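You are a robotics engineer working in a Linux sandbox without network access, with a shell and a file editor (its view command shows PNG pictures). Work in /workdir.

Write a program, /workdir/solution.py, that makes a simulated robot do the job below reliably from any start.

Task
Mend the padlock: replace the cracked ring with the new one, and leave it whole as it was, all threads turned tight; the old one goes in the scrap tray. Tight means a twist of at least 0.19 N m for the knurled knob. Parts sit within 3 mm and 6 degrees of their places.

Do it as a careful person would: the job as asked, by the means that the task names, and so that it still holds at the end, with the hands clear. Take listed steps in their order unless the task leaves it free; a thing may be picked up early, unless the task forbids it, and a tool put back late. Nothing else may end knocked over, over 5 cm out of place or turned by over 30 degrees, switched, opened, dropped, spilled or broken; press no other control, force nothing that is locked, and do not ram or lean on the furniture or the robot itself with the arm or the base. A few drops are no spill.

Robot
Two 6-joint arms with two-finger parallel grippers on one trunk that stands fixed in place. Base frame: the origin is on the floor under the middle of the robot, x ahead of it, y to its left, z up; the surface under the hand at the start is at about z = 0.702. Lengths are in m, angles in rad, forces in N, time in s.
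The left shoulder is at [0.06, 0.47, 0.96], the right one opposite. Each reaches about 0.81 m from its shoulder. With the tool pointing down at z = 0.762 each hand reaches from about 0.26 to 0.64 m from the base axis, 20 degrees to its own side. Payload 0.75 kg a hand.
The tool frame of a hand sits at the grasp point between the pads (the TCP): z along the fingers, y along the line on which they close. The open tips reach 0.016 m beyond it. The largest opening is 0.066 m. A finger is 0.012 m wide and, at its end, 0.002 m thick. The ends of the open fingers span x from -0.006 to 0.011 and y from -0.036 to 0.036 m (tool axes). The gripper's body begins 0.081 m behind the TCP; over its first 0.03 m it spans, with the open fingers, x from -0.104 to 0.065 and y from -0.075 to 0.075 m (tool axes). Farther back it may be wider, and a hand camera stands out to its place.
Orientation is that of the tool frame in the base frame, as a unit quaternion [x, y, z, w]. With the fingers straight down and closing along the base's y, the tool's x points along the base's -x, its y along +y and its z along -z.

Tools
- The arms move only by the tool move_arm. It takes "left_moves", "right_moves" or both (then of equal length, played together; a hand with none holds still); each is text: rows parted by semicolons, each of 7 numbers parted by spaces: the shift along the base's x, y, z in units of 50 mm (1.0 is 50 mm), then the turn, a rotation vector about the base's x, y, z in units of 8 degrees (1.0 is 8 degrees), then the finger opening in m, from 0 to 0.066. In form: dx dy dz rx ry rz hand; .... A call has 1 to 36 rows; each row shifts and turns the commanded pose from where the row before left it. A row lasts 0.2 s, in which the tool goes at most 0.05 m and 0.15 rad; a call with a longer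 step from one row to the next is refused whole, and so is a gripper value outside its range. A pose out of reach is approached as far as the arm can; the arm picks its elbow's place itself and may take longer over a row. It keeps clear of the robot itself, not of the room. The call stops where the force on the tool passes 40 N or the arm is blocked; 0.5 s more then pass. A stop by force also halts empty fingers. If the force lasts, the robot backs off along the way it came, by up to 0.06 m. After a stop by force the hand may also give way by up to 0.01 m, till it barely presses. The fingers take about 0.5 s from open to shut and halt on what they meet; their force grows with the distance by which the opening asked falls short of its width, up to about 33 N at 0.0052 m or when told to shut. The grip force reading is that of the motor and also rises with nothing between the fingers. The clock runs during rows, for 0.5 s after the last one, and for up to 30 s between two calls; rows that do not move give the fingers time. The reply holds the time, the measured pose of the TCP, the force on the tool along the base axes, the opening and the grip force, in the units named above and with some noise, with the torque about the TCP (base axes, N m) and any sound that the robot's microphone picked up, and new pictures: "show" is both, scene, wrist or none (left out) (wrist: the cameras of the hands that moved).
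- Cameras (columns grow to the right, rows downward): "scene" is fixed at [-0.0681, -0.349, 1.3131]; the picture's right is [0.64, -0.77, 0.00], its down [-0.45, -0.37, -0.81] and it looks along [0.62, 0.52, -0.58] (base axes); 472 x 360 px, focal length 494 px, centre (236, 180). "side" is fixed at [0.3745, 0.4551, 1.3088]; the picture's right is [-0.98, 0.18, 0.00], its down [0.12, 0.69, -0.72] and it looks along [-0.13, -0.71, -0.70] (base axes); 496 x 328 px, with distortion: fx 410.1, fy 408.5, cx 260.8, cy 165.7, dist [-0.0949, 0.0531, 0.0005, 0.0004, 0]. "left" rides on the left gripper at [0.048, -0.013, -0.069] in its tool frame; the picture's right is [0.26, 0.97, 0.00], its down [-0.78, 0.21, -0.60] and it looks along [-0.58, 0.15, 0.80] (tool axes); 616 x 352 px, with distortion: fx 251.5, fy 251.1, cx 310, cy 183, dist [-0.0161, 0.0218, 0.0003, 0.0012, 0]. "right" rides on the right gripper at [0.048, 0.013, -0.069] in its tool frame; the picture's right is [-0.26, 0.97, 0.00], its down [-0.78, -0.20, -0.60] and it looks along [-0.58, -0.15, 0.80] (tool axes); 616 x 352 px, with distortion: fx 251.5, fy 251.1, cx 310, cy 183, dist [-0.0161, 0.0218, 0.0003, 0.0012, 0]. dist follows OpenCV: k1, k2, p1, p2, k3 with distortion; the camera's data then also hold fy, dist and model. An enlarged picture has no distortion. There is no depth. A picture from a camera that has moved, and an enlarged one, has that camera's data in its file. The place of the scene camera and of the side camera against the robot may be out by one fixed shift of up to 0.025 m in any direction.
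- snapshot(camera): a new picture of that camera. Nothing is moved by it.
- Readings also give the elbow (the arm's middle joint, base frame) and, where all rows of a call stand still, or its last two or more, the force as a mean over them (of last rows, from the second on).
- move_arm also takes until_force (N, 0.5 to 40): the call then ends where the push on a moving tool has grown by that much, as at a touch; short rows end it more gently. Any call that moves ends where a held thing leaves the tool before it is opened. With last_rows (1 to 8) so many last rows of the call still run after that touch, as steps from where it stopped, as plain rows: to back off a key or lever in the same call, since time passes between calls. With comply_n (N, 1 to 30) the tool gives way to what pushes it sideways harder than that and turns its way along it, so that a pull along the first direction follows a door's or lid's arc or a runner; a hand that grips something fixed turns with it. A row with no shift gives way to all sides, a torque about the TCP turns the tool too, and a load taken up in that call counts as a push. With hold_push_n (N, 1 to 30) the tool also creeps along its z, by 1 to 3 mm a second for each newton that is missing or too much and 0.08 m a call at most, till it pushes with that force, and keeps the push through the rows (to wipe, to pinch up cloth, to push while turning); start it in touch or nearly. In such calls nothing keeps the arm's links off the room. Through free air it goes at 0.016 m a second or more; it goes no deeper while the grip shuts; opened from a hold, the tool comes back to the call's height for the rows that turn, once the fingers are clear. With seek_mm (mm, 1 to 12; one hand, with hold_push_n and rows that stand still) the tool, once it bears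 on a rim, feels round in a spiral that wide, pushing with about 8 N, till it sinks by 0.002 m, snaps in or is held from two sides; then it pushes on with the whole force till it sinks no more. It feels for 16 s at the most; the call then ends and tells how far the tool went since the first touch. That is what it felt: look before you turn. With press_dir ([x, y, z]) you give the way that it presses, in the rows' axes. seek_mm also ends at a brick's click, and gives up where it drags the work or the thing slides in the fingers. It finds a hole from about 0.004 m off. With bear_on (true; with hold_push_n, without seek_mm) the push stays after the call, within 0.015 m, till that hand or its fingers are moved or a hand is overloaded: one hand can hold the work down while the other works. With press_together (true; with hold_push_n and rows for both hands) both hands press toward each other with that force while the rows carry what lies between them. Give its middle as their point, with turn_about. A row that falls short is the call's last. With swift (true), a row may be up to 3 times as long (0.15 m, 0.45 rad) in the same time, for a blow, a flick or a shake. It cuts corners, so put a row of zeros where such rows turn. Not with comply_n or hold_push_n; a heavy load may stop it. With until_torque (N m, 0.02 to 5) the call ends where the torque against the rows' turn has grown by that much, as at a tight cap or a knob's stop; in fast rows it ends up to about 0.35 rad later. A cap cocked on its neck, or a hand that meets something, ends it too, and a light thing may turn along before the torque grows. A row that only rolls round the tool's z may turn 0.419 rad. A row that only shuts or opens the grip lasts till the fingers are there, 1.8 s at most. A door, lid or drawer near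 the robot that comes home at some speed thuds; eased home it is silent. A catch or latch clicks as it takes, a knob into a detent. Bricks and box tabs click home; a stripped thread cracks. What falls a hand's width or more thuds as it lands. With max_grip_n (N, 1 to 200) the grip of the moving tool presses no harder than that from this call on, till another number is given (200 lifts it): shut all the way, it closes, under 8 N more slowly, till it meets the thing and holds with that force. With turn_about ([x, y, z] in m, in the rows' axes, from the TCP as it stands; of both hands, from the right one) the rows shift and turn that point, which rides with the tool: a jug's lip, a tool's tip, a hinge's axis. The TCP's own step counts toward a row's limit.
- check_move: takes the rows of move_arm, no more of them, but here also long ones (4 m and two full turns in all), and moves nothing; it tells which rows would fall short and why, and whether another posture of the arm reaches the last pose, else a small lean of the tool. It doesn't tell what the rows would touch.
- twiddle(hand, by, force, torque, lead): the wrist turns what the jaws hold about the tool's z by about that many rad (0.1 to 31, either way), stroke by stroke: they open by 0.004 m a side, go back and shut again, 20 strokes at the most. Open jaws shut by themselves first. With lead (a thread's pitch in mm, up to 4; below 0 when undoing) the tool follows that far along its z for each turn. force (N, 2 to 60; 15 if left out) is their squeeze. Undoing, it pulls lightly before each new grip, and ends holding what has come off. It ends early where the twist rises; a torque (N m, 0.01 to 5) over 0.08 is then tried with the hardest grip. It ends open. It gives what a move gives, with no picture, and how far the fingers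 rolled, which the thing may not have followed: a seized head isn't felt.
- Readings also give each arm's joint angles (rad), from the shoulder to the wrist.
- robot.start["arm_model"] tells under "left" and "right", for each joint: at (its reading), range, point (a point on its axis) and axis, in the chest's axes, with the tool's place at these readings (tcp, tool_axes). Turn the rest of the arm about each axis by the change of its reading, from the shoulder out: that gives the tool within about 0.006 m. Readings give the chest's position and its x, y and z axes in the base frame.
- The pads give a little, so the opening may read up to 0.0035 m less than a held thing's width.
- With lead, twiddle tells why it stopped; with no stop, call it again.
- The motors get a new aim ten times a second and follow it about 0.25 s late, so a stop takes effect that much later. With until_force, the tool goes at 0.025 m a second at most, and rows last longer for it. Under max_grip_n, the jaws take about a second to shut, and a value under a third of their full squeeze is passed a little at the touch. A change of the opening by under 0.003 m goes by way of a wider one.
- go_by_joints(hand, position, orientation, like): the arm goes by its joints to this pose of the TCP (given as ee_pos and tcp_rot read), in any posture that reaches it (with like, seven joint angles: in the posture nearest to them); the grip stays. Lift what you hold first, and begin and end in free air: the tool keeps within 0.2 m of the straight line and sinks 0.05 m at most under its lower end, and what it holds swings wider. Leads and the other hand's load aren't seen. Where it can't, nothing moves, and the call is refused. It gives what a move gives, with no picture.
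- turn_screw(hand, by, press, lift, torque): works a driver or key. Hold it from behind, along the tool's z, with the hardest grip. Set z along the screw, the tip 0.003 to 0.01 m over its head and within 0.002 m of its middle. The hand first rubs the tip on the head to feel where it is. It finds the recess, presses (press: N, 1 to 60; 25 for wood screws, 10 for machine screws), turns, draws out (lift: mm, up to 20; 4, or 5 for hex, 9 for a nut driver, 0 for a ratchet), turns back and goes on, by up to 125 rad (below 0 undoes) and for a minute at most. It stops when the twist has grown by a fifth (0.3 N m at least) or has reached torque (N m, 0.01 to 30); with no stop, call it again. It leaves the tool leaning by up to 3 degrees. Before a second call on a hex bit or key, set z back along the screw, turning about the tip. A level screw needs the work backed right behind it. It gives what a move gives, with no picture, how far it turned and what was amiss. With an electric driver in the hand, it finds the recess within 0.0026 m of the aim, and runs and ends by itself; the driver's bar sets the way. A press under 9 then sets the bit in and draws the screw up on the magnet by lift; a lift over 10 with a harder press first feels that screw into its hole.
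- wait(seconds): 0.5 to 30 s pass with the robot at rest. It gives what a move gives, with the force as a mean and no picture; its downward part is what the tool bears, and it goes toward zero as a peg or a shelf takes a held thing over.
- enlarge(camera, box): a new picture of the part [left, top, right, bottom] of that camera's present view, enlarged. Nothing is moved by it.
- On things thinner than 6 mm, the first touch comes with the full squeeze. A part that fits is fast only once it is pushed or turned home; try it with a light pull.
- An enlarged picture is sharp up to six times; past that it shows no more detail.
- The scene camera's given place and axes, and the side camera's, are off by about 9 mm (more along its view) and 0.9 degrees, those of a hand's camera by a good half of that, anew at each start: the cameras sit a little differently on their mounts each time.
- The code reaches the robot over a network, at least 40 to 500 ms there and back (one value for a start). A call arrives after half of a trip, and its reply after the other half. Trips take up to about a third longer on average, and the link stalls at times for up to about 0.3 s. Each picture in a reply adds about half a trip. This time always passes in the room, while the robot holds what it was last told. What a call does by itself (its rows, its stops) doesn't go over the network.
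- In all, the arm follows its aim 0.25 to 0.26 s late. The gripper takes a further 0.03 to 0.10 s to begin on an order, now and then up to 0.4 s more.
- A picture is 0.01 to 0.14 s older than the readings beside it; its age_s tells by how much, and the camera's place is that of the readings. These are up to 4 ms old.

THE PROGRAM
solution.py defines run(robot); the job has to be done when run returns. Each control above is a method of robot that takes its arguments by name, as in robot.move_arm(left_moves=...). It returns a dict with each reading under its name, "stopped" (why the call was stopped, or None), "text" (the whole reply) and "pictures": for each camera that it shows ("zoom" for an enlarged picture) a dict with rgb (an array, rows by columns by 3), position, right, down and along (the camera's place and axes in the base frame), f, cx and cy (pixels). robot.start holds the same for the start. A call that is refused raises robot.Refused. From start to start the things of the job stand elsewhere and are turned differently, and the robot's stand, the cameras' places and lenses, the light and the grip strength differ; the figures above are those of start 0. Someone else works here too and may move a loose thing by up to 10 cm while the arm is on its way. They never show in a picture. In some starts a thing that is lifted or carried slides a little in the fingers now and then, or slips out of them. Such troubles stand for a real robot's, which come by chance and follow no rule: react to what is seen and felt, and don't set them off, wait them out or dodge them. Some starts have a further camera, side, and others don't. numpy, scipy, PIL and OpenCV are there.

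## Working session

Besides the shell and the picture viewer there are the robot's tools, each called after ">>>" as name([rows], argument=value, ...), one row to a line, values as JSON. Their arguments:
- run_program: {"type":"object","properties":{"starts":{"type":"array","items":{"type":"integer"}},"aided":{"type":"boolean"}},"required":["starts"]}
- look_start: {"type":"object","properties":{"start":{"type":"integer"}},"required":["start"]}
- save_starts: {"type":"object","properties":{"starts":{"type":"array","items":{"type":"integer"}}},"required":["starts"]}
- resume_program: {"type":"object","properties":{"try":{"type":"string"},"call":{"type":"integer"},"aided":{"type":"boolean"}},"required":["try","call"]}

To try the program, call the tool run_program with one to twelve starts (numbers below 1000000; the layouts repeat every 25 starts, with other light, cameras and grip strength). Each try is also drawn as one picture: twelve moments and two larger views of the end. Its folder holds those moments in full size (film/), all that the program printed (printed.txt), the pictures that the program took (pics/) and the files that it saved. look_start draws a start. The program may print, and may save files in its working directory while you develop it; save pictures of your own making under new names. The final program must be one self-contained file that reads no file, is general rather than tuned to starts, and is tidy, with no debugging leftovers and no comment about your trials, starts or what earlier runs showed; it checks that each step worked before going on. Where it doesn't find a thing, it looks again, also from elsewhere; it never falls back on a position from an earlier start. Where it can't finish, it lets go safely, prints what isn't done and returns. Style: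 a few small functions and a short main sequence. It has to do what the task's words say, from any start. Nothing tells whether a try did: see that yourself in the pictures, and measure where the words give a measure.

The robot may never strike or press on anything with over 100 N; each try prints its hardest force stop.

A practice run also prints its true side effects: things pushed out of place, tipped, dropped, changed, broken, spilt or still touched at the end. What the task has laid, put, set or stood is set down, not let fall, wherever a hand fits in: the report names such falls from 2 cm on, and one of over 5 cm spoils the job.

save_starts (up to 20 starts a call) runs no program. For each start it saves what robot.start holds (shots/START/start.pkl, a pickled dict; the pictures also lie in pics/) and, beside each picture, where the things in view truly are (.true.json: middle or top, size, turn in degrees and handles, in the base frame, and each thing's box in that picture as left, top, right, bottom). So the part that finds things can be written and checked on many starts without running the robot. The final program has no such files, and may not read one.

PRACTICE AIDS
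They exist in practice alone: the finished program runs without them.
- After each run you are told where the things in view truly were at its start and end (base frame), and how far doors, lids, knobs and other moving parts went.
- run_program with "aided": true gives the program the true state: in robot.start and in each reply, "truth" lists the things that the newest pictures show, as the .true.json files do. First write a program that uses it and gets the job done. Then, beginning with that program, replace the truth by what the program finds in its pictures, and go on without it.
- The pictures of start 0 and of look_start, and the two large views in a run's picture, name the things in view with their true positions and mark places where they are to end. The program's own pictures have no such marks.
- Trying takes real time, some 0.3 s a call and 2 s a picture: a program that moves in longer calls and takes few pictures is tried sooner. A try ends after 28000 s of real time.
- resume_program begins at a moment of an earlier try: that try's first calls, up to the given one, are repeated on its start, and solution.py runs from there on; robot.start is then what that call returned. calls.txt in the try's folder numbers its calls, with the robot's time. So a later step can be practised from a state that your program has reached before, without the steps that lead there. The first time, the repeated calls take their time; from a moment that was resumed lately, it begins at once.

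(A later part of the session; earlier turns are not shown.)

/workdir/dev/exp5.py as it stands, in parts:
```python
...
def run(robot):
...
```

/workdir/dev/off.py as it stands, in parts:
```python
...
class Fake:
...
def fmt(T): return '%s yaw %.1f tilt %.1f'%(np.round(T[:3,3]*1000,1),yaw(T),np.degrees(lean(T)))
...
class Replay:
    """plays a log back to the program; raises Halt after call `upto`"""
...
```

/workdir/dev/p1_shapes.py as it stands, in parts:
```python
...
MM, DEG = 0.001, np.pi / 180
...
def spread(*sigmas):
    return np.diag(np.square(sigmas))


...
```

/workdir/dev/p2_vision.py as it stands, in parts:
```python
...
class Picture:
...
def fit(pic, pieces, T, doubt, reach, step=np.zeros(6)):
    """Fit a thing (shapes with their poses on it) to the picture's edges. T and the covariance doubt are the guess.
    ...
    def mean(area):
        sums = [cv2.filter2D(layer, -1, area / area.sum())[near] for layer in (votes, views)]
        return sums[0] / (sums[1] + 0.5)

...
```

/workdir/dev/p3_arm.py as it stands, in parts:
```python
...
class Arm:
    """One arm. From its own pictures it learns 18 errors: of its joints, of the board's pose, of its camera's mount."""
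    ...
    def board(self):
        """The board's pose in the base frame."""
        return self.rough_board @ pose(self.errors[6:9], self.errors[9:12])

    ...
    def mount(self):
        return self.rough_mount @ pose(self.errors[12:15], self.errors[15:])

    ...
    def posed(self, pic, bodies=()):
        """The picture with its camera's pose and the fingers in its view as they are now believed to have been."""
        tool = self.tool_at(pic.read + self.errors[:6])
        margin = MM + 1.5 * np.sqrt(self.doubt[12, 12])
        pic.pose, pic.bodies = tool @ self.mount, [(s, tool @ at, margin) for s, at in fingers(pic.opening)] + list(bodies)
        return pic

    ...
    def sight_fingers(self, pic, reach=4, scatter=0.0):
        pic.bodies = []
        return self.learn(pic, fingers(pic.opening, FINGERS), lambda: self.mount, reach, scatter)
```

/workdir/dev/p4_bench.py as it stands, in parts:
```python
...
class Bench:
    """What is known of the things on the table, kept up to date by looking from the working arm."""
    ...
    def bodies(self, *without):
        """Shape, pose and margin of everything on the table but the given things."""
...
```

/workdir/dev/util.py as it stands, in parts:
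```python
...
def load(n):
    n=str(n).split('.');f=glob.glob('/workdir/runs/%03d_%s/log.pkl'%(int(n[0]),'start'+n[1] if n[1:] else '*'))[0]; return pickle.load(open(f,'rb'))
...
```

View /workdir/v/a.png

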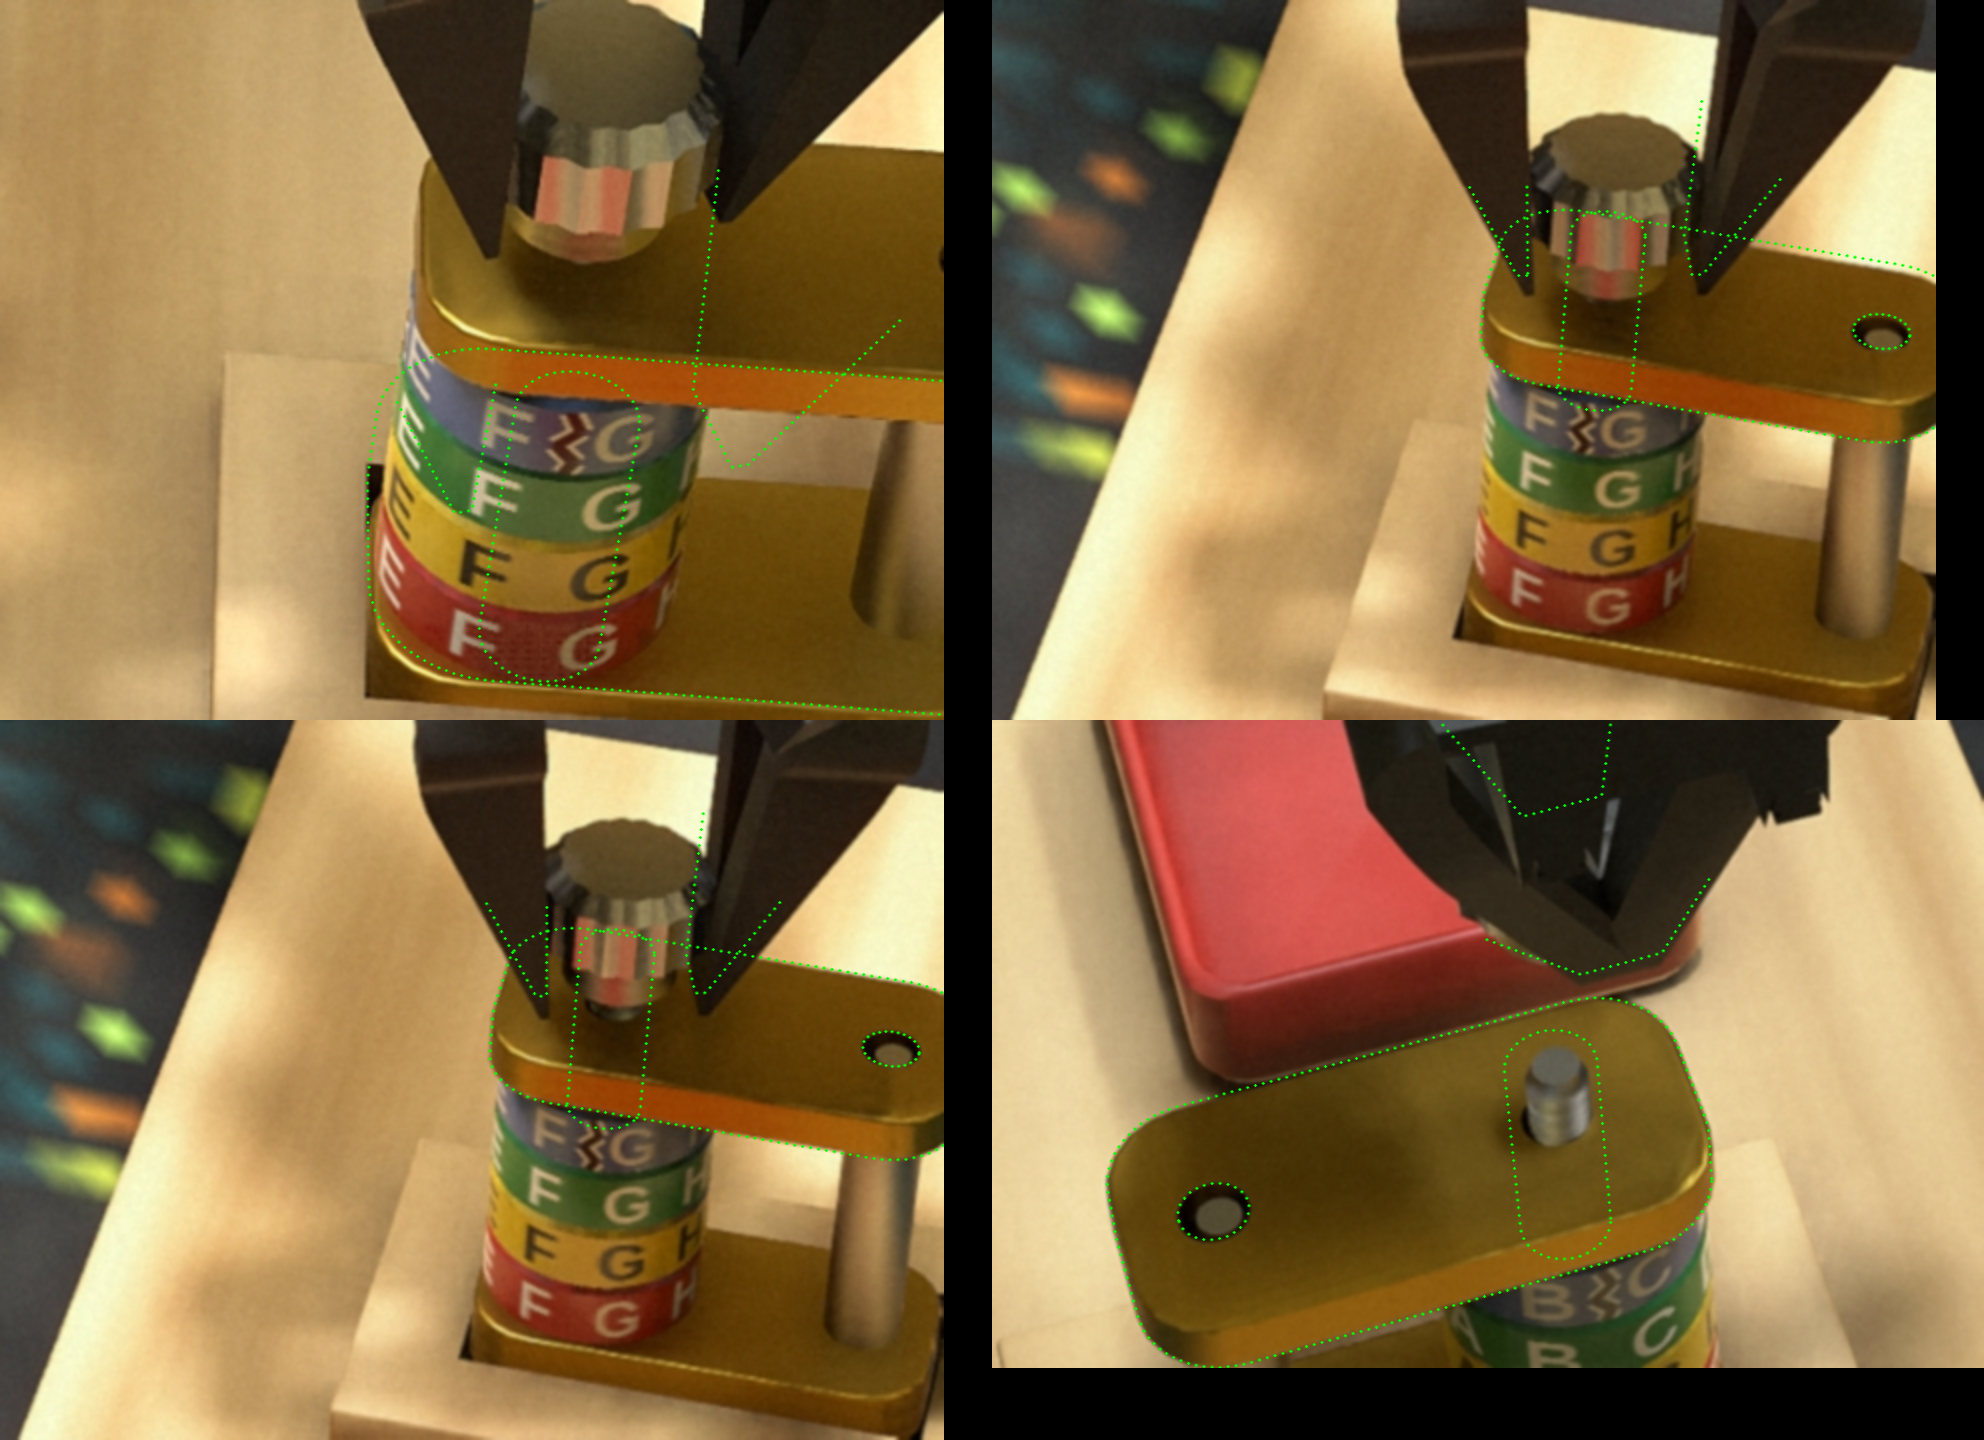

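```bash
cd /workdir && cat > b9.py <<'EOF'
exec(open('/workdir/dev/off.py').read())
for nm in('left','right'):
    S=[]
    for s in range(25):
        a=Arm(Fake(pickle.load(open(f'shots/{s}/start.pkl','rb'))),nm);pic=a.lens;pic.read,pic.opening=a.read,a.opening
        a.sight_fingers(pic,16,6*MM)
        if NOTES[-1][1]['share']>.75:S.append(np.r_[a.mount[:3,3]-a.rough_mount[:3,3],a.rough_mount[:3,3]]*1000)
    S=np.array(S);print(len(S),S.mean(0),S.std(0));print(S[:,:3].round(1).T)
EOF
python3 b9.py
```

```text
19 [ -0.4157   0.525    1.3711  47.6108 -12.9528 -69.9644] [3.5147 3.0386 5.5984 0.5088 0.6617 0.1722]
[[-3.  -0.6  1.3 -5.1  0.3  4.9 -5.2 -4.6  3.7  6.5 -1.6 -4.4 -1.5  3.3  3.3 -4.2 -2.7  0.9  0.9]
 [-4.  -2.5 -3.5  5.   1.9 -4.3  1.8  5.5 -1.   4.7  2.8 -2.2  1.9  0.1  0.2  2.1  4.2 -1.8 -1.1]
 [ 0.2  6.6  2.   4.2 -0.3 -3.4  4.5  6.6 -9.  -7.1  3.6  4.6  8.2 -7.  -3.3 12.8  2.4  4.  -3.7]]
24 [  0.1999  -0.6149  -0.5502  47.985   12.4769 -69.4964] [4.125  3.3987 4.6068 0.6276 0.5012 0.149 ]
[[-0.8  0.7  4.1  0.7 -1.4  1.8  4.8  9.2 -0.1 -3.  -1.   8.2  0.9 -0.7 -6.8  2.5 -4.3  4.2  4.1 -3.8 -6.4 -5.4  0.3 -2.8]
 [-7.6  1.4 -0.9  0.8  2.  -2.7 -0.6 -3.2  3.4 -8.1 -4.2 -2.1 -0.9 -0.9 -5.1  4.6 -0.1 -3.7  1.4  4.5  3.3 -0.2  1.5  2.5]
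 [ 4.6  3.5 -3.6  0.3 -3.7  3.  -0.4 -4.3 -2.6  5.9  1.8 -3.  -8.9 -2.9  4.9 -4.3 -1.   3.4 -9.9 -6.4  7.   5.7  1.  -3.3]]
```

```bash
cd /workdir && cat > b8.py <<'EOF'
exec(open('/workdir/dev/off.py').read())
exec(open('/workdir/dev/exp5.py').read())
B=[]
_i=Bench.__init__
def init(s,r):_i(s,r);B.append(s)
Bench.__init__=init
_l=Bench.look
def look(b):
    pic=_l(b);a=b.arm;o=[]
    for t in(b.plate,b.knob):
        a.posed(pic,b.bodies(t))
        st,cov,sh=fit(pic,[(t.shape,np.eye(4))],t.pose,spread(.004,.004,.006,.002,.002,.03),10);o+=[np.round(st[:3]*1000,1),round(np.sqrt(cov[2,2])*1000,2),round(sh,2)]
    print(R.c,fmt(a.tool),*o,np.round(np.sqrt(np.diag(a.doubt))[[8,14]]*1000,1),'board z %.4f'%a.board[2,3],'read z',a.reply[a.name+'_ee_pos'][2])
    return pic
Bench.look=look
for rn in ('7.7','7.3'):
    L=load(rn);R=Replay(L)
    TRUTH=lambda name:[t for n,k,r in R.calls[:R.c] for t in r.get('truth') or [] if t['name']==name][-1]
    try: run(R)
    except Halt: pass
    print(B[-1].arm.errors)
    print({k:v for k,v in R.calls[2][2]['pictures']['zoom'].items() if k!='rgb'},{k:v for k,v in R.start['pictures']['left'].items() if k!='rgb'})
EOF
python3 b8.py
```

```text
9 [  0.6  -1.9 117.9] yaw -9.9 tilt 179.6 [ 0.4 -0.2  0. ] 0.51 0.71 [ 0.3 -0.3  1.1] 0.56 0.76 [3.7 0.2] board z 0.7105 read z 0.8285
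19 [-0.5 -0.4 86.5] yaw -10.4 tilt 179.9 [ 0.  -0.3  0.4] 0.23 0.9 [0.3 0.1 0.7] 0.25 0.71 [3.6 0.2] board z 0.7106 read z 0.7971
25 [-0.3 -0.2 88.3] yaw -10.8 tilt 179.8 [ 1.3 -0.6  0. ] 0.25 0.72 [0.4 0.3 1.4] 0.25 0.76 [3.6 0.2] board z 0.7105 read z 0.7989
33 [ 0.3 -0.  87.5] yaw -9.8 tilt 179.5 [ 0.9 -0.4  0.1] 0.24 0.93 [ 0.5 -0.5  2.6] 0.25 0.7 [3.6 0.2] board z 0.7105 read z 0.7981
43 [-0.7 -0.6 92.5] yaw -8.3 tilt 179.3 [ 1.1 -0.6  0.2] 0.24 0.92 [ 0.6 -0.5  3.7] 0.26 0.77 [3.6 0.2] board z 0.7105 read z 0.8031
49 [-0.2 -0.5 92.7] yaw -8.1 tilt 179.3 [ 0.9 -0.3  0.3] 0.25 0.91 [ 0.5 -0.3  4.7] 0.26 0.72 [3.5 0.2] board z 0.7105 read z 0.8034
53 [-0.4  0.9 93.5] yaw -71.7 tilt 179.3 [ 1.7  2.7 -4. ] 0.63 0.8 [-0.3  0.2  5.7] 0.31 0.6 [3.5 0.2] board z 0.7103 read z 0.8039
63 [-0.9 -1.9 93.1] yaw -8.5 tilt 179.2 [ 0.4  0.1 -0.1] 0.34 0.89 [0.  0.1 5.9] 0.26 0.69 [3.5 0.2] board z 0.7103 read z 0.8034
67 [-0.4  0.3 95.7] yaw -70.7 tilt 179.7 [ 1.7  2.3 -2.6] 0.6 0.82 [ 4.  -4.4 11.6] 0.39 0.36 [3.5 0.2] board z 0.7102 read z 0.8059
77 [ 0.2 -0.8 93.7] yaw -7.7 tilt 179.4 [ 1.4 -0.6  0.5] 0.25 0.84 [ 0.9 -0.2  7. ] 0.26 0.72 [3.5 0.2] board z 0.7102 read z 0.804
81 [-0.9  0.9 94.4] yaw -70.3 tilt 179.5 [ 1.4  2.7 -3.7] 0.56 0.85 [ 1.8 -2.8  7.7] 0.47 0.33 [3.5 0.2] board z 0.7102 read z 0.8049
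87 [ 0.2 -0.1 95. ] yaw -7.6 tilt 179.9 [ 0.7  0.9 -0.2] 0.37 0.9 [-1.   0.1  4.1] 0.37 0.44 [3.5 0.2] board z 0.7102 read z 0.8055
91 [  1.6  -1.5 100.3] yaw -70.9 tilt 179.9 [ 1.6  2.6 -4.3] 0.75 0.76 [-0.6  1.2  4.3] 0.54 0.39 [3.5 0.2] board z 0.7102 read z 0.8106
95 [  1.4  -1.3 125.4] yaw -71.0 tilt 179.9 [ 1.2  1.8 -3.6] 0.62 0.83 [-1.5  1.7 -6.7] 1.34 0.35 [3.3 0.2] board z 0.7107 read z 0.8359
98 [ -2.4   1.8 129.5] yaw 179.8 tilt 179.5 [ 2.   0.2 -1.3] 0.84 0.67 [-0.3  0.3  0.2] 0.29 0.75 [3.3 0.2] board z 0.7105 read z 0.8398
[-0.0017  0.001  -0.0028  0.0347  0.0023  0.0113 -0.0007 -0.0151 -0.0015 -0.      0.0001 -0.0136  0.0005  0.0016  0.0073 -0.0005 -0.0027 -0.0026]
{'position': array([0.2764, 0.1726, 1.0024]), 'right': array([ 0.0049,  1.    , -0.0053]), 'down': array([ 0.8   , -0.0008,  0.6   ]), 'along': array([ 0.6001, -0.0073, -0.8   ]), 'f': 251.1, 'cx': 310.7, 'cy': 183.4, 'age_s': 0.033} {'position': array([0.2971, 0.2783, 1.066 ]), 'right': array([-0.2546,  0.967 ,  0.0136]), 'down': array([0.7859, 0.1987, 0.5856]), 'along': array([ 0.5636,  0.1598, -0.8105]), 'f': 251.5, 'cx': 310.0, 'cy': 183.0, 'fy': 251.1, 'dist': array([-0.0161,  0.0218,  0.0003,  0.0012,  0.    ]), 'model': 'radial', 'age_s': 0.029}
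9 [ -0.1  -0.6 117.1] yaw -14.1 tilt 179.6 [-0.  -0.3  0.3] 0.43 0.84 [-0.  -0.3  0.3] 0.57 0.75 [3.9 0.2] board z 0.7126 read z 0.8276
16 [-0.6 -1.5 86. ] yaw -14.1 tilt 178.9 [ 0.3 -1.2  0.1] 0.23 0.94 [ 0.5 -0.8  0.3] 0.26 0.76 [3.7 0.2] board z 0.7124 read z 0.7964
25 [ 0.1 -0.4 87.9] yaw -13.5 tilt 179.2 [-1.5 -1.2  0.3] 0.23 0.93 [-0.5 -0.1  1.6] 0.27 0.78 [3.7 0.2] board z 0.7124 read z 0.7985
33 [ 0.1  0.1 87.8] yaw -12.7 tilt 179.8 [-1.6 -1.2  0.1] 0.22 0.93 [-0.8 -0.5  2.2] 0.26 0.78 [3.7 0.2] board z 0.7124 read z 0.7982
42 [ 0.  -0.2 91.9] yaw -12.0 tilt 179.3 [-0.9 -1.3  0.3] 0.25 0.92 [-0.2 -0.7  3.2] 0.29 0.75 [3.7 0.2] board z 0.7124 read z 0.8024
49 [ 0.2 -0.  91.2] yaw -10.9 tilt 179.2 [-0.9 -1.   0.2] 0.25 0.93 [-0.2 -0.8  4.4] 0.29 0.74 [3.7 0.2] board z 0.7124 read z 0.8018
53 [-0.8  1.7 92.3] yaw -73.3 tilt 179.7 [-1.2  3.   0.5] 0.5 0.69 [ 1.6 -0.9  5.6] 1.5 0.25 [3.6 0.2] board z 0.7121 read z 0.8024
62 [-0.1 -1.1 92.2] yaw -10.6 tilt 179.7 [-1.3 -0.   0.2] 0.24 0.93 [-0.4 -0.4  5.4] 0.27 0.79 [3.6 0.2] board z 0.7121 read z 0.8024
66 [-0.7  0.4 93.5] yaw -72.7 tilt 179.9 [ 0.2  4.1 -4.5] 0.52 0.72 [ 3.5 -3.1 10.1] 0.61 0.32 [3.6 0.2] board z 0.7121 read z 0.8036
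77 [-1.6 -0.3 88.6] yaw -9.6 tilt 179.8 [-1.3  0.2  0.1] 0.22 0.94 [4.1 0.2 6.4] 0.35 0.38 [3.6 0.2] board z 0.7121 read z 0.7994
81 [-0.6  0.7 92.8] yaw -72.2 tilt 179.4 [ 0.4  3.  -0.9] 0.51 0.76 [-0.8 -0.5  2.5] 2.49 0.23 [3.6 0.2] board z 0.7121 read z 0.803
90 [-0.5 -0.5 95.9] yaw -9.7 tilt 179.8 [-1.2  0.8  0.2] 0.28 0.89 [ 2.2 -1.1  5.5] 0.45 0.34 [3.6 0.2] board z 0.7120 read z 0.8063
94 [  1.9  -0.7 100.4] yaw -72.8 tilt 179.7 [ 0.1  2.1 -4.2] 0.5 0.8 [ 4.3 -2.9 11.1] 0.87 0.27 [3.6 0.2] board z 0.7120 read z 0.8107
98 [  1.1  -2.2 126.2] yaw -72.8 tilt 179.7 [-0.5  1.2 -2.5] 0.71 0.83 [ 0.1  2.7 -2.3] 1.45 0.33 [3.5 0.2] board z 0.7122 read z 0.8361
101 [ -1.2   1.5 127.9] yaw -179.9 tilt 179.4 [ 1.9 -0.7  1. ] 1.17 0.71 [-0.   0.2 -0.6] 0.36 0.72 [3.5 0.2] board z 0.7120 read z 0.8383
[-0.0037 -0.0014 -0.0047  0.056  -0.0202 -0.0033  0.0017 -0.0284  0.      0.0003  0.0002 -0.0163 -0.0045 -0.0026  0.0039 -0.0104  0.0108 -0.0029]
{'position': array([0.2785, 0.1276, 1.0056]), 'right': array([ 0.0092,  0.9998, -0.0177]), 'down': array([0.7951, 0.0034, 0.6065]), 'along': array([ 0.6064, -0.0197, -0.7949]), 'f': 251.1, 'cx': 310.7, 'cy': 183.4, 'age_s': 0.032} {'position': array([0.3917, 0.3053, 1.0757]), 'right': array([-0.2507,  0.968 ,  0.0133]), 'down': array([0.7887, 0.1963, 0.5826]), 'along': array([ 0.5613,  0.1566, -0.8126]), 'f': 251.5, 'cx': 310.0, 'cy': 183.0, 'fy': 251.1, 'dist': array([-0.0161,  0.0218,  0.0003,  0.0012,  0.    ]), 'model': 'radial', 'age_s': 0.03}
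```

```bash
cd /workdir && cat > b8.py <<'EOF'
exec(open('/workdir/dev/off.py').read())
exec(open('/workdir/dev/exp5.py').read())
import inspect
_s=Arm.send
def send(a,aims,**o):
    a0,r0=a.aim,a.read
    _s(a,aims,**o)
    f=lambda v:' '.join('%6.1f'%x for x in v*1000)
    if inspect.stack()[1].function in('trim',) or R.c<15: print('%3d %-8s'%(R.c,inspect.stack()[1].function),f(a.aim-a0),'|',f(a.read-r0),'|',f(a.aim-a.read))
Arm.send=send
for rn in ('7.7','7.3'):
    L=load(rn);R=Replay(L)
    TRUTH=lambda name:[t for n,k,r in R.calls[:R.c] for t in r.get('truth') or [] if t['name']==name][-1]
    try: run(R)
    except Halt: pass
EOF
python3 b8.py;  python3 dev/log.py 7.3 50 85 -m -t | grep -v trim | cut -c1-200
```

```text
  4 follow   -125.4  235.4 -167.3  -25.1  -62.3 1335.0 | -117.6  238.7 -169.9  -24.2  -64.9 1335.0 |   -6.1   -7.1  -15.2   -0.3   -1.8    3.9
  6 follow    -57.7  -91.1  131.1    1.5  -41.4 -3036.0 |  -58.8  -70.4  121.4    1.1  -46.5 -3025.0 |   -4.9  -27.7   -5.5    0.1    3.4   -7.1
  8 follow     75.5  269.6 -258.8  -14.9  -13.8 -1492.8 |   67.1  247.4 -246.6  -14.6  -13.1 -1497.0 |    3.5   -5.5  -17.6   -0.2    2.7   -3.0
 11 trim        0.0    0.0    0.0   -6.8    9.6    0.0 |    0.9    2.2   -4.0   -6.4   10.9   -2.0 |    2.6   -7.7  -13.7   -0.5    1.3   -0.9
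 12 trim        0.0    0.0    0.0    0.0    5.3    0.0 |   -0.0   -0.3    0.6   -1.0   -3.4   -0.0 |    2.7   -7.4  -14.3    0.5   10.1   -0.9
 13 trim        0.0    0.0    0.0    0.0    2.5    0.0 |   -0.2    1.2   -1.8   -0.1    7.5   -2.0 |    2.8   -8.6  -12.5    0.5    5.1    1.1
 14 follow    -11.4   52.0   38.5   12.5  -87.5  -14.3 |   -3.5   51.7   23.1   14.2  -76.9   -8.0 |   -5.1   -8.2    3.0   -1.2   -5.5   -5.2
 15 trim        0.0    0.0    0.0   -5.0   -0.9    0.0 |   -0.1    0.3   -0.2   -0.0   -0.2   -0.0 |   -5.0   -8.5    3.2   -6.1   -6.2   -5.2
 16 trim        0.0    0.0    0.0   -1.4   -0.8    0.0 |   -0.0   -0.4    0.7   -0.0   -0.8   -0.0 |   -5.0   -8.2    2.5   -7.5   -6.1   -5.2
 17 trim        0.0    0.0    0.0   -1.4   -0.8    0.0 |    0.4   -2.8    5.8   -1.8   -7.9    0.0 |   -5.4   -5.4   -3.3   -7.0    0.9   -5.2
 18 trim        0.0    0.0    0.0   -1.1   -5.0    0.0 |    0.6   -0.1   -0.2   -1.8   -0.2    0.0 |   -6.0   -5.3   -3.1   -6.3   -4.0   -5.2
 31 trim        0.0    0.0    0.0    6.7  -16.6    0.0 |    0.5   -0.6    0.1    0.2   -7.7    5.0 |   -0.2  -27.2   -6.3    7.8   -2.4    1.5
 32 trim        0.0    0.0    0.0    1.6    0.0    0.0 |    0.1   -0.0   -0.4    0.0   -0.3    0.0 |   -0.4  -27.2   -5.9    9.3   -2.1    1.5
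 39 trim        0.0    0.0    0.0   11.2    2.7    0.0 |    0.8    1.6   -2.4    2.3    4.4    1.0 |    0.8   -7.6  -20.4    5.8    7.2    4.2
 40 trim        0.0    0.0    0.0    0.0    2.0    0.0 |    0.0    0.1   -1.4    0.0    2.4    4.0 |    0.8   -7.8  -19.0    5.8    6.8    0.2
 41 trim        0.0    0.0    0.0    0.0    2.1    0.0 |   -0.5    2.0   -6.5    2.8    8.3   -0.0 |    1.2   -9.7  -12.4    3.0    0.6    0.2
 42 trim        0.0    0.0    0.0   -7.1   10.1    0.0 |    0.2   -0.0   -0.7    0.0    8.5    0.0 |    1.0   -9.7  -11.7   -4.2    2.2    0.2
 48 trim        0.0    0.0    0.0   -4.4   11.1    0.0 |   -0.1   -0.7    1.8   -0.0    5.1   -9.0 |    0.3  -11.7   -6.9   -5.5    7.4   -4.8
 59 trim        0.0    0.0    0.0    5.9    0.0    0.0 |    0.3   -0.2    0.0    0.1    0.1   -7.0 |    0.7  -32.2   -5.2    7.9    3.1  -11.6
 60 trim        0.0    0.0    0.0    2.0    0.0    0.0 |   -0.7   -1.1    0.6    3.8    7.9   -3.0 |    1.4  -31.1   -5.8    6.2   -4.8   -8.6
 61 trim        0.0    0.0    0.0    1.1   -4.6    0.0 |    1.0   -0.7    0.9   -0.0   -6.5   -4.0 |    0.4  -30.4   -6.7    7.3   -2.8   -4.6
 62 trim        0.0    0.0    0.0    0.0   -1.4   24.4 |   -0.0   -0.7    0.4   10.0   -5.2    9.0 |    0.4  -29.6   -7.1   -2.7    1.0   10.9
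 73 trim        0.0    0.0    0.0  -10.1   23.5    0.0 |    0.0    1.1    0.1   -8.0   22.6   -5.0 |    1.3  -13.2   -6.8   -2.1    2.4   -6.7
 74 trim        0.0    0.0    0.0    0.0   -6.9   22.6 |    0.4    0.1   -0.1   -1.9    0.9    7.0 |    0.9  -13.3   -6.7   -0.2   -5.4    8.9
 75 trim        0.0    0.0    0.0    5.0   -2.1    0.0 |   -0.2   -0.1   -0.3    2.9  -10.2    4.0 |    1.1  -13.2   -6.3    1.8    2.8    4.9
 76 trim        0.0    0.0    0.0    0.0    8.9    0.0 |    0.1    0.0    0.3    0.0    3.2    0.0 |    1.0  -13.2   -6.7    1.8    8.5    4.9
  4 follow   -117.9  258.8 -231.4  -31.4    5.4 1344.5 | -115.6  265.4 -227.1  -30.2   11.8 1340.0 |   -1.7  -11.9   -8.7   -2.7   -7.2   10.3
  6 follow    -47.4 -106.1  161.1    1.5  -60.5 -3026.1 |  -44.1  -87.9  154.2   -4.7  -67.0 -3006.0 |   -4.9  -30.1   -1.8    3.5   -0.7   -9.8
  8 follow     69.5  292.6 -320.0  -30.5   37.6 -1564.4 |   59.3  276.3 -316.8  -25.9   43.8 -1570.0 |    5.3  -13.8   -5.0   -1.2   -6.9   -4.2
 11 follow     -3.4   42.1   46.7    2.0  -75.6    1.7 |    2.0   35.0   46.1    1.0  -82.8   -0.0 |   -0.1   -6.7   -4.4   -0.1    0.3   -2.5
 12 trim        0.0    0.0    0.0   -9.9  -19.3    0.0 |    1.3   -0.3    0.7   -3.2   -4.3   -0.0 |   -1.4   -6.4   -5.1   -6.8  -14.7   -2.5
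 13 trim        0.0    0.0    0.0   -4.0   -5.9    0.0 |    1.1   -0.8    1.3   -5.0  -12.2   -0.0 |   -2.5   -5.6   -6.4   -5.9   -8.4   -2.5
 14 trim        0.0    0.0    0.0   -3.2   -0.5   17.6 |    1.5    0.1    0.6   -6.1   -4.4   12.0 |   -4.0   -5.7   -7.0   -2.9   -4.6    3.1
 15 trim        0.0    0.0    0.0   -4.4    9.1    0.0 |    0.0    0.0    0.0    0.0    0.0    0.0 |   -4.0   -5.7   -7.0   -7.3    4.5    3.1
 22 trim        0.0    0.0    0.0  -15.2    7.5    0.0 |    0.2    0.1   -1.5   -9.6    6.5   -2.0 |    2.1  -13.7  -10.1    0.2    2.2   -2.7
 23 trim        0.0    0.0    0.0    5.3    2.5    0.0 |    0.7    0.2    0.2   -1.7    0.1    0.0 |    1.4  -13.8  -10.3    7.3    4.6   -2.7
 24 trim        0.0    0.0    0.0    0.8    1.0    0.0 |    0.3    0.3   -0.5    0.1    1.4   -0.0 |    1.1  -14.1   -9.7    8.1    4.2   -2.7
 31 trim        0.0    0.0    0.0    0.9   -9.9    0.0 |   -1.0   -0.8    1.5    2.7   -6.2   -0.0 |   -4.1  -37.4   -2.0    2.3   -3.7   -1.6
 32 trim        0.0    0.0    0.0    2.9   -1.8    0.0 |   -0.2   -0.2   -0.4    0.3   -0.2    2.0 |   -3.9  -37.2   -1.6    4.9   -5.3   -3.6
 39 trim        0.0    0.0    0.0  -10.4    2.0    0.0 |    0.5    5.2   -9.9  -10.9   11.6    0.0 |    0.5  -11.3  -14.9    1.6    3.2    1.9
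 40 trim        0.0    0.0    0.0    4.6    4.8    0.0 |   -0.1    0.5   -0.9    0.0    2.7    0.0 |    0.6  -11.8  -14.0    6.2    5.3    1.9
 41 trim        0.0    0.0    0.0    1.3    1.3    0.0 |    0.1    0.1   -0.5    0.0    3.6   -0.0 |    0.5  -11.9  -13.6    7.4    3.0    1.9
 47 trim        0.0    0.0    0.0   -7.3    5.7    0.0 |    0.3   -0.3    0.5   -5.9   -1.4   -7.0 |    0.6  -15.0   -9.3    0.1    7.2   -5.1
 48 trim        0.0    0.0    0.0    5.2    1.5   20.4 |   -0.1    0.5   -0.7   -0.0    3.2   12.0 |    0.6  -15.6   -8.7    5.4    5.5    3.3
 59 trim        0.0    0.0    0.0   -7.7   15.1    0.0 |    0.4    0.7    0.0   -1.9    7.7   -7.0 |    2.1  -14.5  -10.9   -3.6    6.7   -2.6
 60 trim        0.0    0.0    0.0   -1.3    1.3   18.0 |    0.1    0.3   -0.1   -3.0   -0.2    4.0 |    2.0  -14.8  -10.7   -1.9    8.2   11.4
 61 trim        0.0    0.0    0.0    0.0    1.4    0.0 |    0.1   -0.0    0.4    0.1    0.3    2.0 |    1.9  -14.8  -11.2   -1.9    9.2    9.4
 73 trim        0.0    0.0    0.0   10.9  -10.7    0.0 |    3.9    3.4    0.2    2.0  -12.0   12.0 |    2.7  -13.7   -5.8    6.8    5.4   -1.8
 74 trim        0.0    0.0    0.0  -17.3    3.0    0.0 |    0.1    1.0   -0.1  -13.0    5.3    0.0 |    2.5  -14.6   -5.6    2.4    3.1   -1.8
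 75 trim        0.0    0.0    0.0    5.6   -6.5    0.0 |   -0.3   -0.1    0.6    3.9   -9.3   -0.0 |    2.8  -14.5   -6.3    4.1    5.8   -1.8
 76 trim        0.0    0.0    0.0    0.9    5.0    0.0 |    0.8   -0.2    0.1    2.3   11.2    0.0 |    2.1  -14.3   -6.4    2.7   -0.3   -1.8
 87 trim        0.0    0.0    0.0    3.7   -3.3    0.0 |   -0.0    0.0   -0.8    0.0   -1.0   -1.0 |    1.3  -31.4   -7.3    6.4   -6.2   -6.7
 88 trim        0.0    0.0    0.0    1.3   -1.3    0.0 |   -0.3    0.2   -1.0    3.9   -5.9   -0.0 |    1.6  -31.6   -6.3    3.8   -1.6   -6.7
 89 trim        0.0    0.0    0.0    0.0   10.1    0.0 |    0.3   -1.0    1.3   -1.9    4.5    0.0 |    1.2  -30.7   -7.6    5.6    4.0   -6.7
50 move_arm 80.7 l [0.428, 0.1009, 0.8017] F [0.18, 0.65, 0.07] M [-0.01, 0.0, -0.05] g 0.0259 33.3 j3 1.21 j6 -2.52  
51 move_arm 84.0 l [0.4273, 0.0996, 0.8023] F [1.2, -0.1, 3.3] M [0.04, 0.18, -0.03] g 0.0259 33.4 j3 1.21 j6 2.66  
51   # rolled miss=[0.7 0.9 0.8][-0.6  0.   0. ] lag=[ 1.4  5.9  5.6 -2.8  2.  14.1]
52 move_arm 85.2 l [0.4272, 0.1018, 0.8024] F [3.3, -3.2, -5.0] M [-0.1, -0.06, -0.02] g 0.0259 33.1 j3 1.23 j6 2.65  
52   # follow miss=[ 0.7 -1.3  5.6][-0.1 -0.2 -0.2] err=[ 1.1 -6.8 -7.2 -1.   9.8 -1.3] sag=[ -1.4 -21.5 -12.1   0.9   0.6   0.2]
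53      T new [0.494, 0.215, 0.718] 10.0/0 | plate [0.443, 0.102, 0.777] -90.0/1 | knob [0.425, 0.102, 0.797] -74.0/1 | cracked [0.425, 0.101, 0.766] -90.0/1 | frame [0.444, 0.101, 0.752] -90.0/1
53   # learn step=[-0.  -0.9 -0.2][-0. -0.  0.] share=0.9741
54      T new [0.494, 0.215, 0.718] 10.0/0 | plate [0.443, 0.102, 0.777] -90.0/1 | knob [0.425, 0.102, 0.797] -74.0/1 | cracked [0.425, 0.102, 0.766] -90.0/1 | frame [0.444, 0.101, 0.752] -90.0/1
55      T new [0.494, 0.215, 0.718] 10.0/0 | plate [0.443, 0.102, 0.777] -90.0/1 | knob [0.424, 0.102, 0.797] -74.0/1 | cracked [0.425, 0.102, 0.766] -90.0/1 | frame [0.444, 0.101, 0.752] -90.0/1
55   # pulled dz=0.0004638
56 move_arm 87.3 l [0.4276, 0.0996, 0.802] F [-4.0, 4.4, 1.4] M [0.03, -0.05, 0.0] g 0.0259 33.4 j3 1.22 j6 2.65  
56   # follow miss=[0.2 0.1 0.7][ 0.1 -0.1  0.1] err=[ 0.4 -0.5 -1.4 -2.2  2.3  2.2] sag=[ -1.4 -21.5 -12.1   0.9   0.6   0.2]
57 move_arm 88.4 l [0.4288, 0.099, 0.803] F [-2.49, 2.81, 0.4] M [0.0, 0.01, -0.03] g 0.0358 0.0 j3 1.22 j6 2.65  
58 move_arm 91.8 l [0.4289, 0.0977, 0.8029] F [-2.4, 2.7, 2.0] M [0.02, -0.02, 0.07] g 0.0358 0.0 j3 1.21 j6 -2.53  
58   # back miss=[-1.1  2.  -0.2][0.1 0.1 0. ] lag=[ 3.9  7.6  1.3  1.4 -1.3 -9.8]
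59 move_arm 92.9 l [0.4279, 0.099, 0.8026] F [-0.5, 0.5, 0.5] M [-0.01, 0.02, 0.04] g 0.0358 0.1 j3 1.21 j6 -2.54  
60 move_arm 94.0 l [0.4283, 0.0993, 0.8025] F [-0.6, 0.9, 0.8] M [0.0, -0.03, -0.02] g 0.0358 0.1 j3 1.21 j6 -2.53  
61 move_arm 95.0 l [0.4281, 0.0994, 0.8024] F [0.0, -0.2, 1.1] M [-0.01, -0.06, -0.03] g 0.0358 0.1 j3 1.21 j6 -2.53  
62      T new [0.494, 0.215, 0.718] 10.0/0 | plate [0.443, 0.1, 0.777] -90.0/0 | knob [0.425, 0.099, 0.797] -74.0/0 | cracked [0.425, 0.1, 0.766] -89.0/0 | frame [0.444, 0.1, 0.751] -89.0/0
62   # learn step=[0.1 0.6 0.1][ 0.1 -0.  -0. ] share=0.7955
63 move_arm 96.5 l [0.4281, 0.0995, 0.8024] F [0.56, -0.64, 0.34] M [-0.11, -0.01, 0.0] g 0.0259 33.3 j3 1.21 j6 -2.53  
64 move_arm 99.9 l [0.4276, 0.0994, 0.8037] F [0.0, 1.5, 2.3] M [-0.12, 0.06, -0.04] g 0.0259 33.7 j3 1.21 j6 2.67  
64   # rolled miss=[0.4 0.7 0.2][-0.5 -0.1  0. ] lag=[ 1.7  8.3  2.3 -0.7  3.3 10.2]
65 move_arm 101.0 l [0.4271, 0.1006, 0.8036] F [3.6, -4.0, -4.9] M [-0.04, 0.01, 0.01] g 0.0259 32.8 j3 1.22 j6 2.66  
65   # follow miss=[ 0.9 -0.5  5.2][-0.1 -0.1 -0.1] err=[-0.6 -6.3 -6.7  0.2 10.9 -1.8] sag=[ -1.4 -21.5 -12.1   0.9   0.6   0.2]
66      T new [0.494, 0.215, 0.718] 10.0/0 | plate [0.443, 0.101, 0.777] -89.0/1 | knob [0.425, 0.101, 0.798] -136.0/1 | cracked [0.425, 0.1, 0.766] -89.0/1 | frame [0.444, 0.1, 0.752] -89.0/1
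66   # learn step=[-0.4 -0.2 -0.1][-0.  0. -0.] share=0.9689
67      T new [0.494, 0.215, 0.718] 10.0/0 | plate [0.443, 0.101, 0.777] -89.0/1 | knob [0.425, 0.101, 0.798] -136.0/1 | cracked [0.425, 0.1, 0.766] -89.0/1 | frame [0.444, 0.1, 0.752] -89.0/1
68      T new [0.494, 0.215, 0.718] 10.0/0 | plate [0.443, 0.101, 0.777] -89.0/1 | knob [0.425, 0.101, 0.798] -136.0/1 | cracked [0.425, 0.1, 0.766] -89.0/1 | frame [0.444, 0.1, 0.752] -89.0/1
68   # pulled dz=0.0001368
69 move_arm 103.1 l [0.4274, 0.101, 0.8039] F [-2.5, 2.4, -6.3] M [0.0, 0.12, 0.01] g 0.0259 33.2 j3 1.22 j6 2.66  
69   # follow miss=[ 0.2 -1.1 -0.3][ 0.1 -0.3 -0. ] err=[ 2.9  2.4 -3.5 -4.9 -0.8  4.7] sag=[ -1.4 -21.5 -12.1   0.9   0.6   0.2]
70 move_arm 104.2 l [0.429, 0.0997, 0.8057] F [-0.83, 0.46, -2.08] M [0.04, 0.04, -0.01] g 0.0358 0.1 j3 1.22 j6 2.66  
71 move_arm 107.4 l [0.4311, 0.0983, 0.8077] F [0.4, 0.0, -0.9] M [-0.02, -0.04, -0.01] g 0.0358 0.0 j3 1.21 j6 -2.53  
71   # back miss=[-3.5  1.5 -4.2][0.6 0.4 0. ] lag=[ -0.1  -5.9   0.5   1.1   1.1 -14.2]
72 move_arm 108.5 l [0.4276, 0.1011, 0.8017] F [0.7, -0.1, 0.7] M [0.0, 0.04, -0.05] g 0.0358 0.0 j3 1.22 j6 -2.53  
72   # follow miss=[-0.  -1.2  1.9][ 0.  -0.2 -0. ] err=[ 3.  -1.8 -3.5 -3.8  2.8  4. ] sag=[ -0.5 -22.5 -14.2   0.9   0.7   1. ]
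73 move_arm 109.6 l [0.4271, 0.0981, 0.7998] F [0.5, -0.1, 0.6] M [0.07, -0.01, -0.04] g 0.0358 0.0 j3 1.22 j6 -2.52  
74 move_arm 110.7 l [0.428, 0.1005, 0.7995] F [0.7, -0.1, 0.0] M [0.01, 0.05, 0.0] g 0.0358 0.1 j3 1.22 j6 -2.52  
75 move_arm 111.8 l [0.4287, 0.0989, 0.7993] F [-0.2, -1.8, 0.5] M [0.02, 0.0, 0.01] g 0.0358 0.1 j3 1.22 j6 -2.52  
76 move_arm 112.9 l [0.4266, 0.1, 0.7994] F [-1.3, 0.2, 0.3] M [-0.02, -0.04, -0.04] g 0.0358 0.1 j3 1.22 j6 -2.52  
77      T new [0.494, 0.215, 0.718] 10.0/0 | plate [0.443, 0.1, 0.777] -90.0/0 | knob [0.425, 0.1, 0.798] -140.0/0 | cracked [0.425, 0.1, 0.766] -90.0/0 | frame [0.444, 0.1, 0.751] -89.0/0
77   # learn step=[0.6 0.1 0.7][-0.  -0.1  0. ] share=0.7297
78 move_arm 114.3 l [0.4266, 0.1002, 0.7994] F [-0.6, 1.26, 0.76] M [-0.06, -0.01, -0.01] g 0.0238 32.4 j3 1.22 j6 -2.52  
79 move_arm 117.6 l [0.4271, 0.1006, 0.8002] F [-1.5, 2.4, 3.4] M [0.03, -0.22, -0.05] g 0.0238 33.5 j3 1.22 j6 2.67  
79   # rolled miss=[ 0.9 -0.6  5.1][-0.1 -0.2 -0. ] lag=[ 4.4  9.8  7.8  0.7 -2.6 13.2]
80 move_arm 118.9 l [0.4272, 0.1009, 0.803] F [1.5, 0.2, -8.9] M [-0.05, -0.1, -0.02] g 0.0235 33.7 j3 1.21 j6 2.67  
80   # follow miss=[ 0.9 -0.9  7.4][-0.5 -0.5 -0.3] err=[ -0.1 -15.2   2.3   0.    1.5  -5.4] sag=[ -0.5 -22.5 -14.2   0.9   0.7   1. ]
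81      T new [0.494, 0.215, 0.718] 10.0/0 | plate [0.443, 0.1, 0.78] -89.0/0 | knob [0.425, 0.099, 0.802] 157.0/0 | cracked [0.425, 0.1, 0.769] -89.0/0 | frame [0.444, 0.1, 0.754] -89.0/0
81   # learn step=[-0.7 -0.2 -0.6][-0.   0.1  0.1] share=0.9661
82      T new [0.494, 0.215, 0.718] 10.0/0 | plate [0.443, 0.1, 0.78] -89.0/0 | knob [0.425, 0.099, 0.802] 157.0/0 | cracked [0.425, 0.1, 0.769] -89.0/0 | frame [0.444, 0.1, 0.754] -89.0/0
83      T new [0.494, 0.215, 0.718] 10.0/0 | plate [0.443, 0.1, 0.78] -89.0/0 | knob [0.425, 0.099, 0.802] 157.0/0 | cracked [0.425, 0.1, 0.769] -89.0/0 | frame [0.444, 0.1, 0.755] -89.0/0
83   # pulled dz=0.003384
84 move_arm 121.0 l [0.4267, 0.1016, 0.8007] F [3.6, -1.9, -6.1] M [-0.07, 0.04, -0.04] g 0.0235 33.0 j3 1.22 j6 2.68  
84   # follow miss=[ 0.8 -1.8  4. ][-0.4 -0.2 -0.1] err=[ 0.4 -5.1 -4.9  2.5  2.7 -2.2] sag=[ -0.5 -22.5 -14.2   0.9   0.7   1. ]
85 move_arm 122.3 l [0.4265, 0.1008, 0.8017] F [1.57, -1.23, -3.94] M [0.01, -0.06, -0.02] g 0.0355 0.0 j3 1.22 j6 2.68  
```

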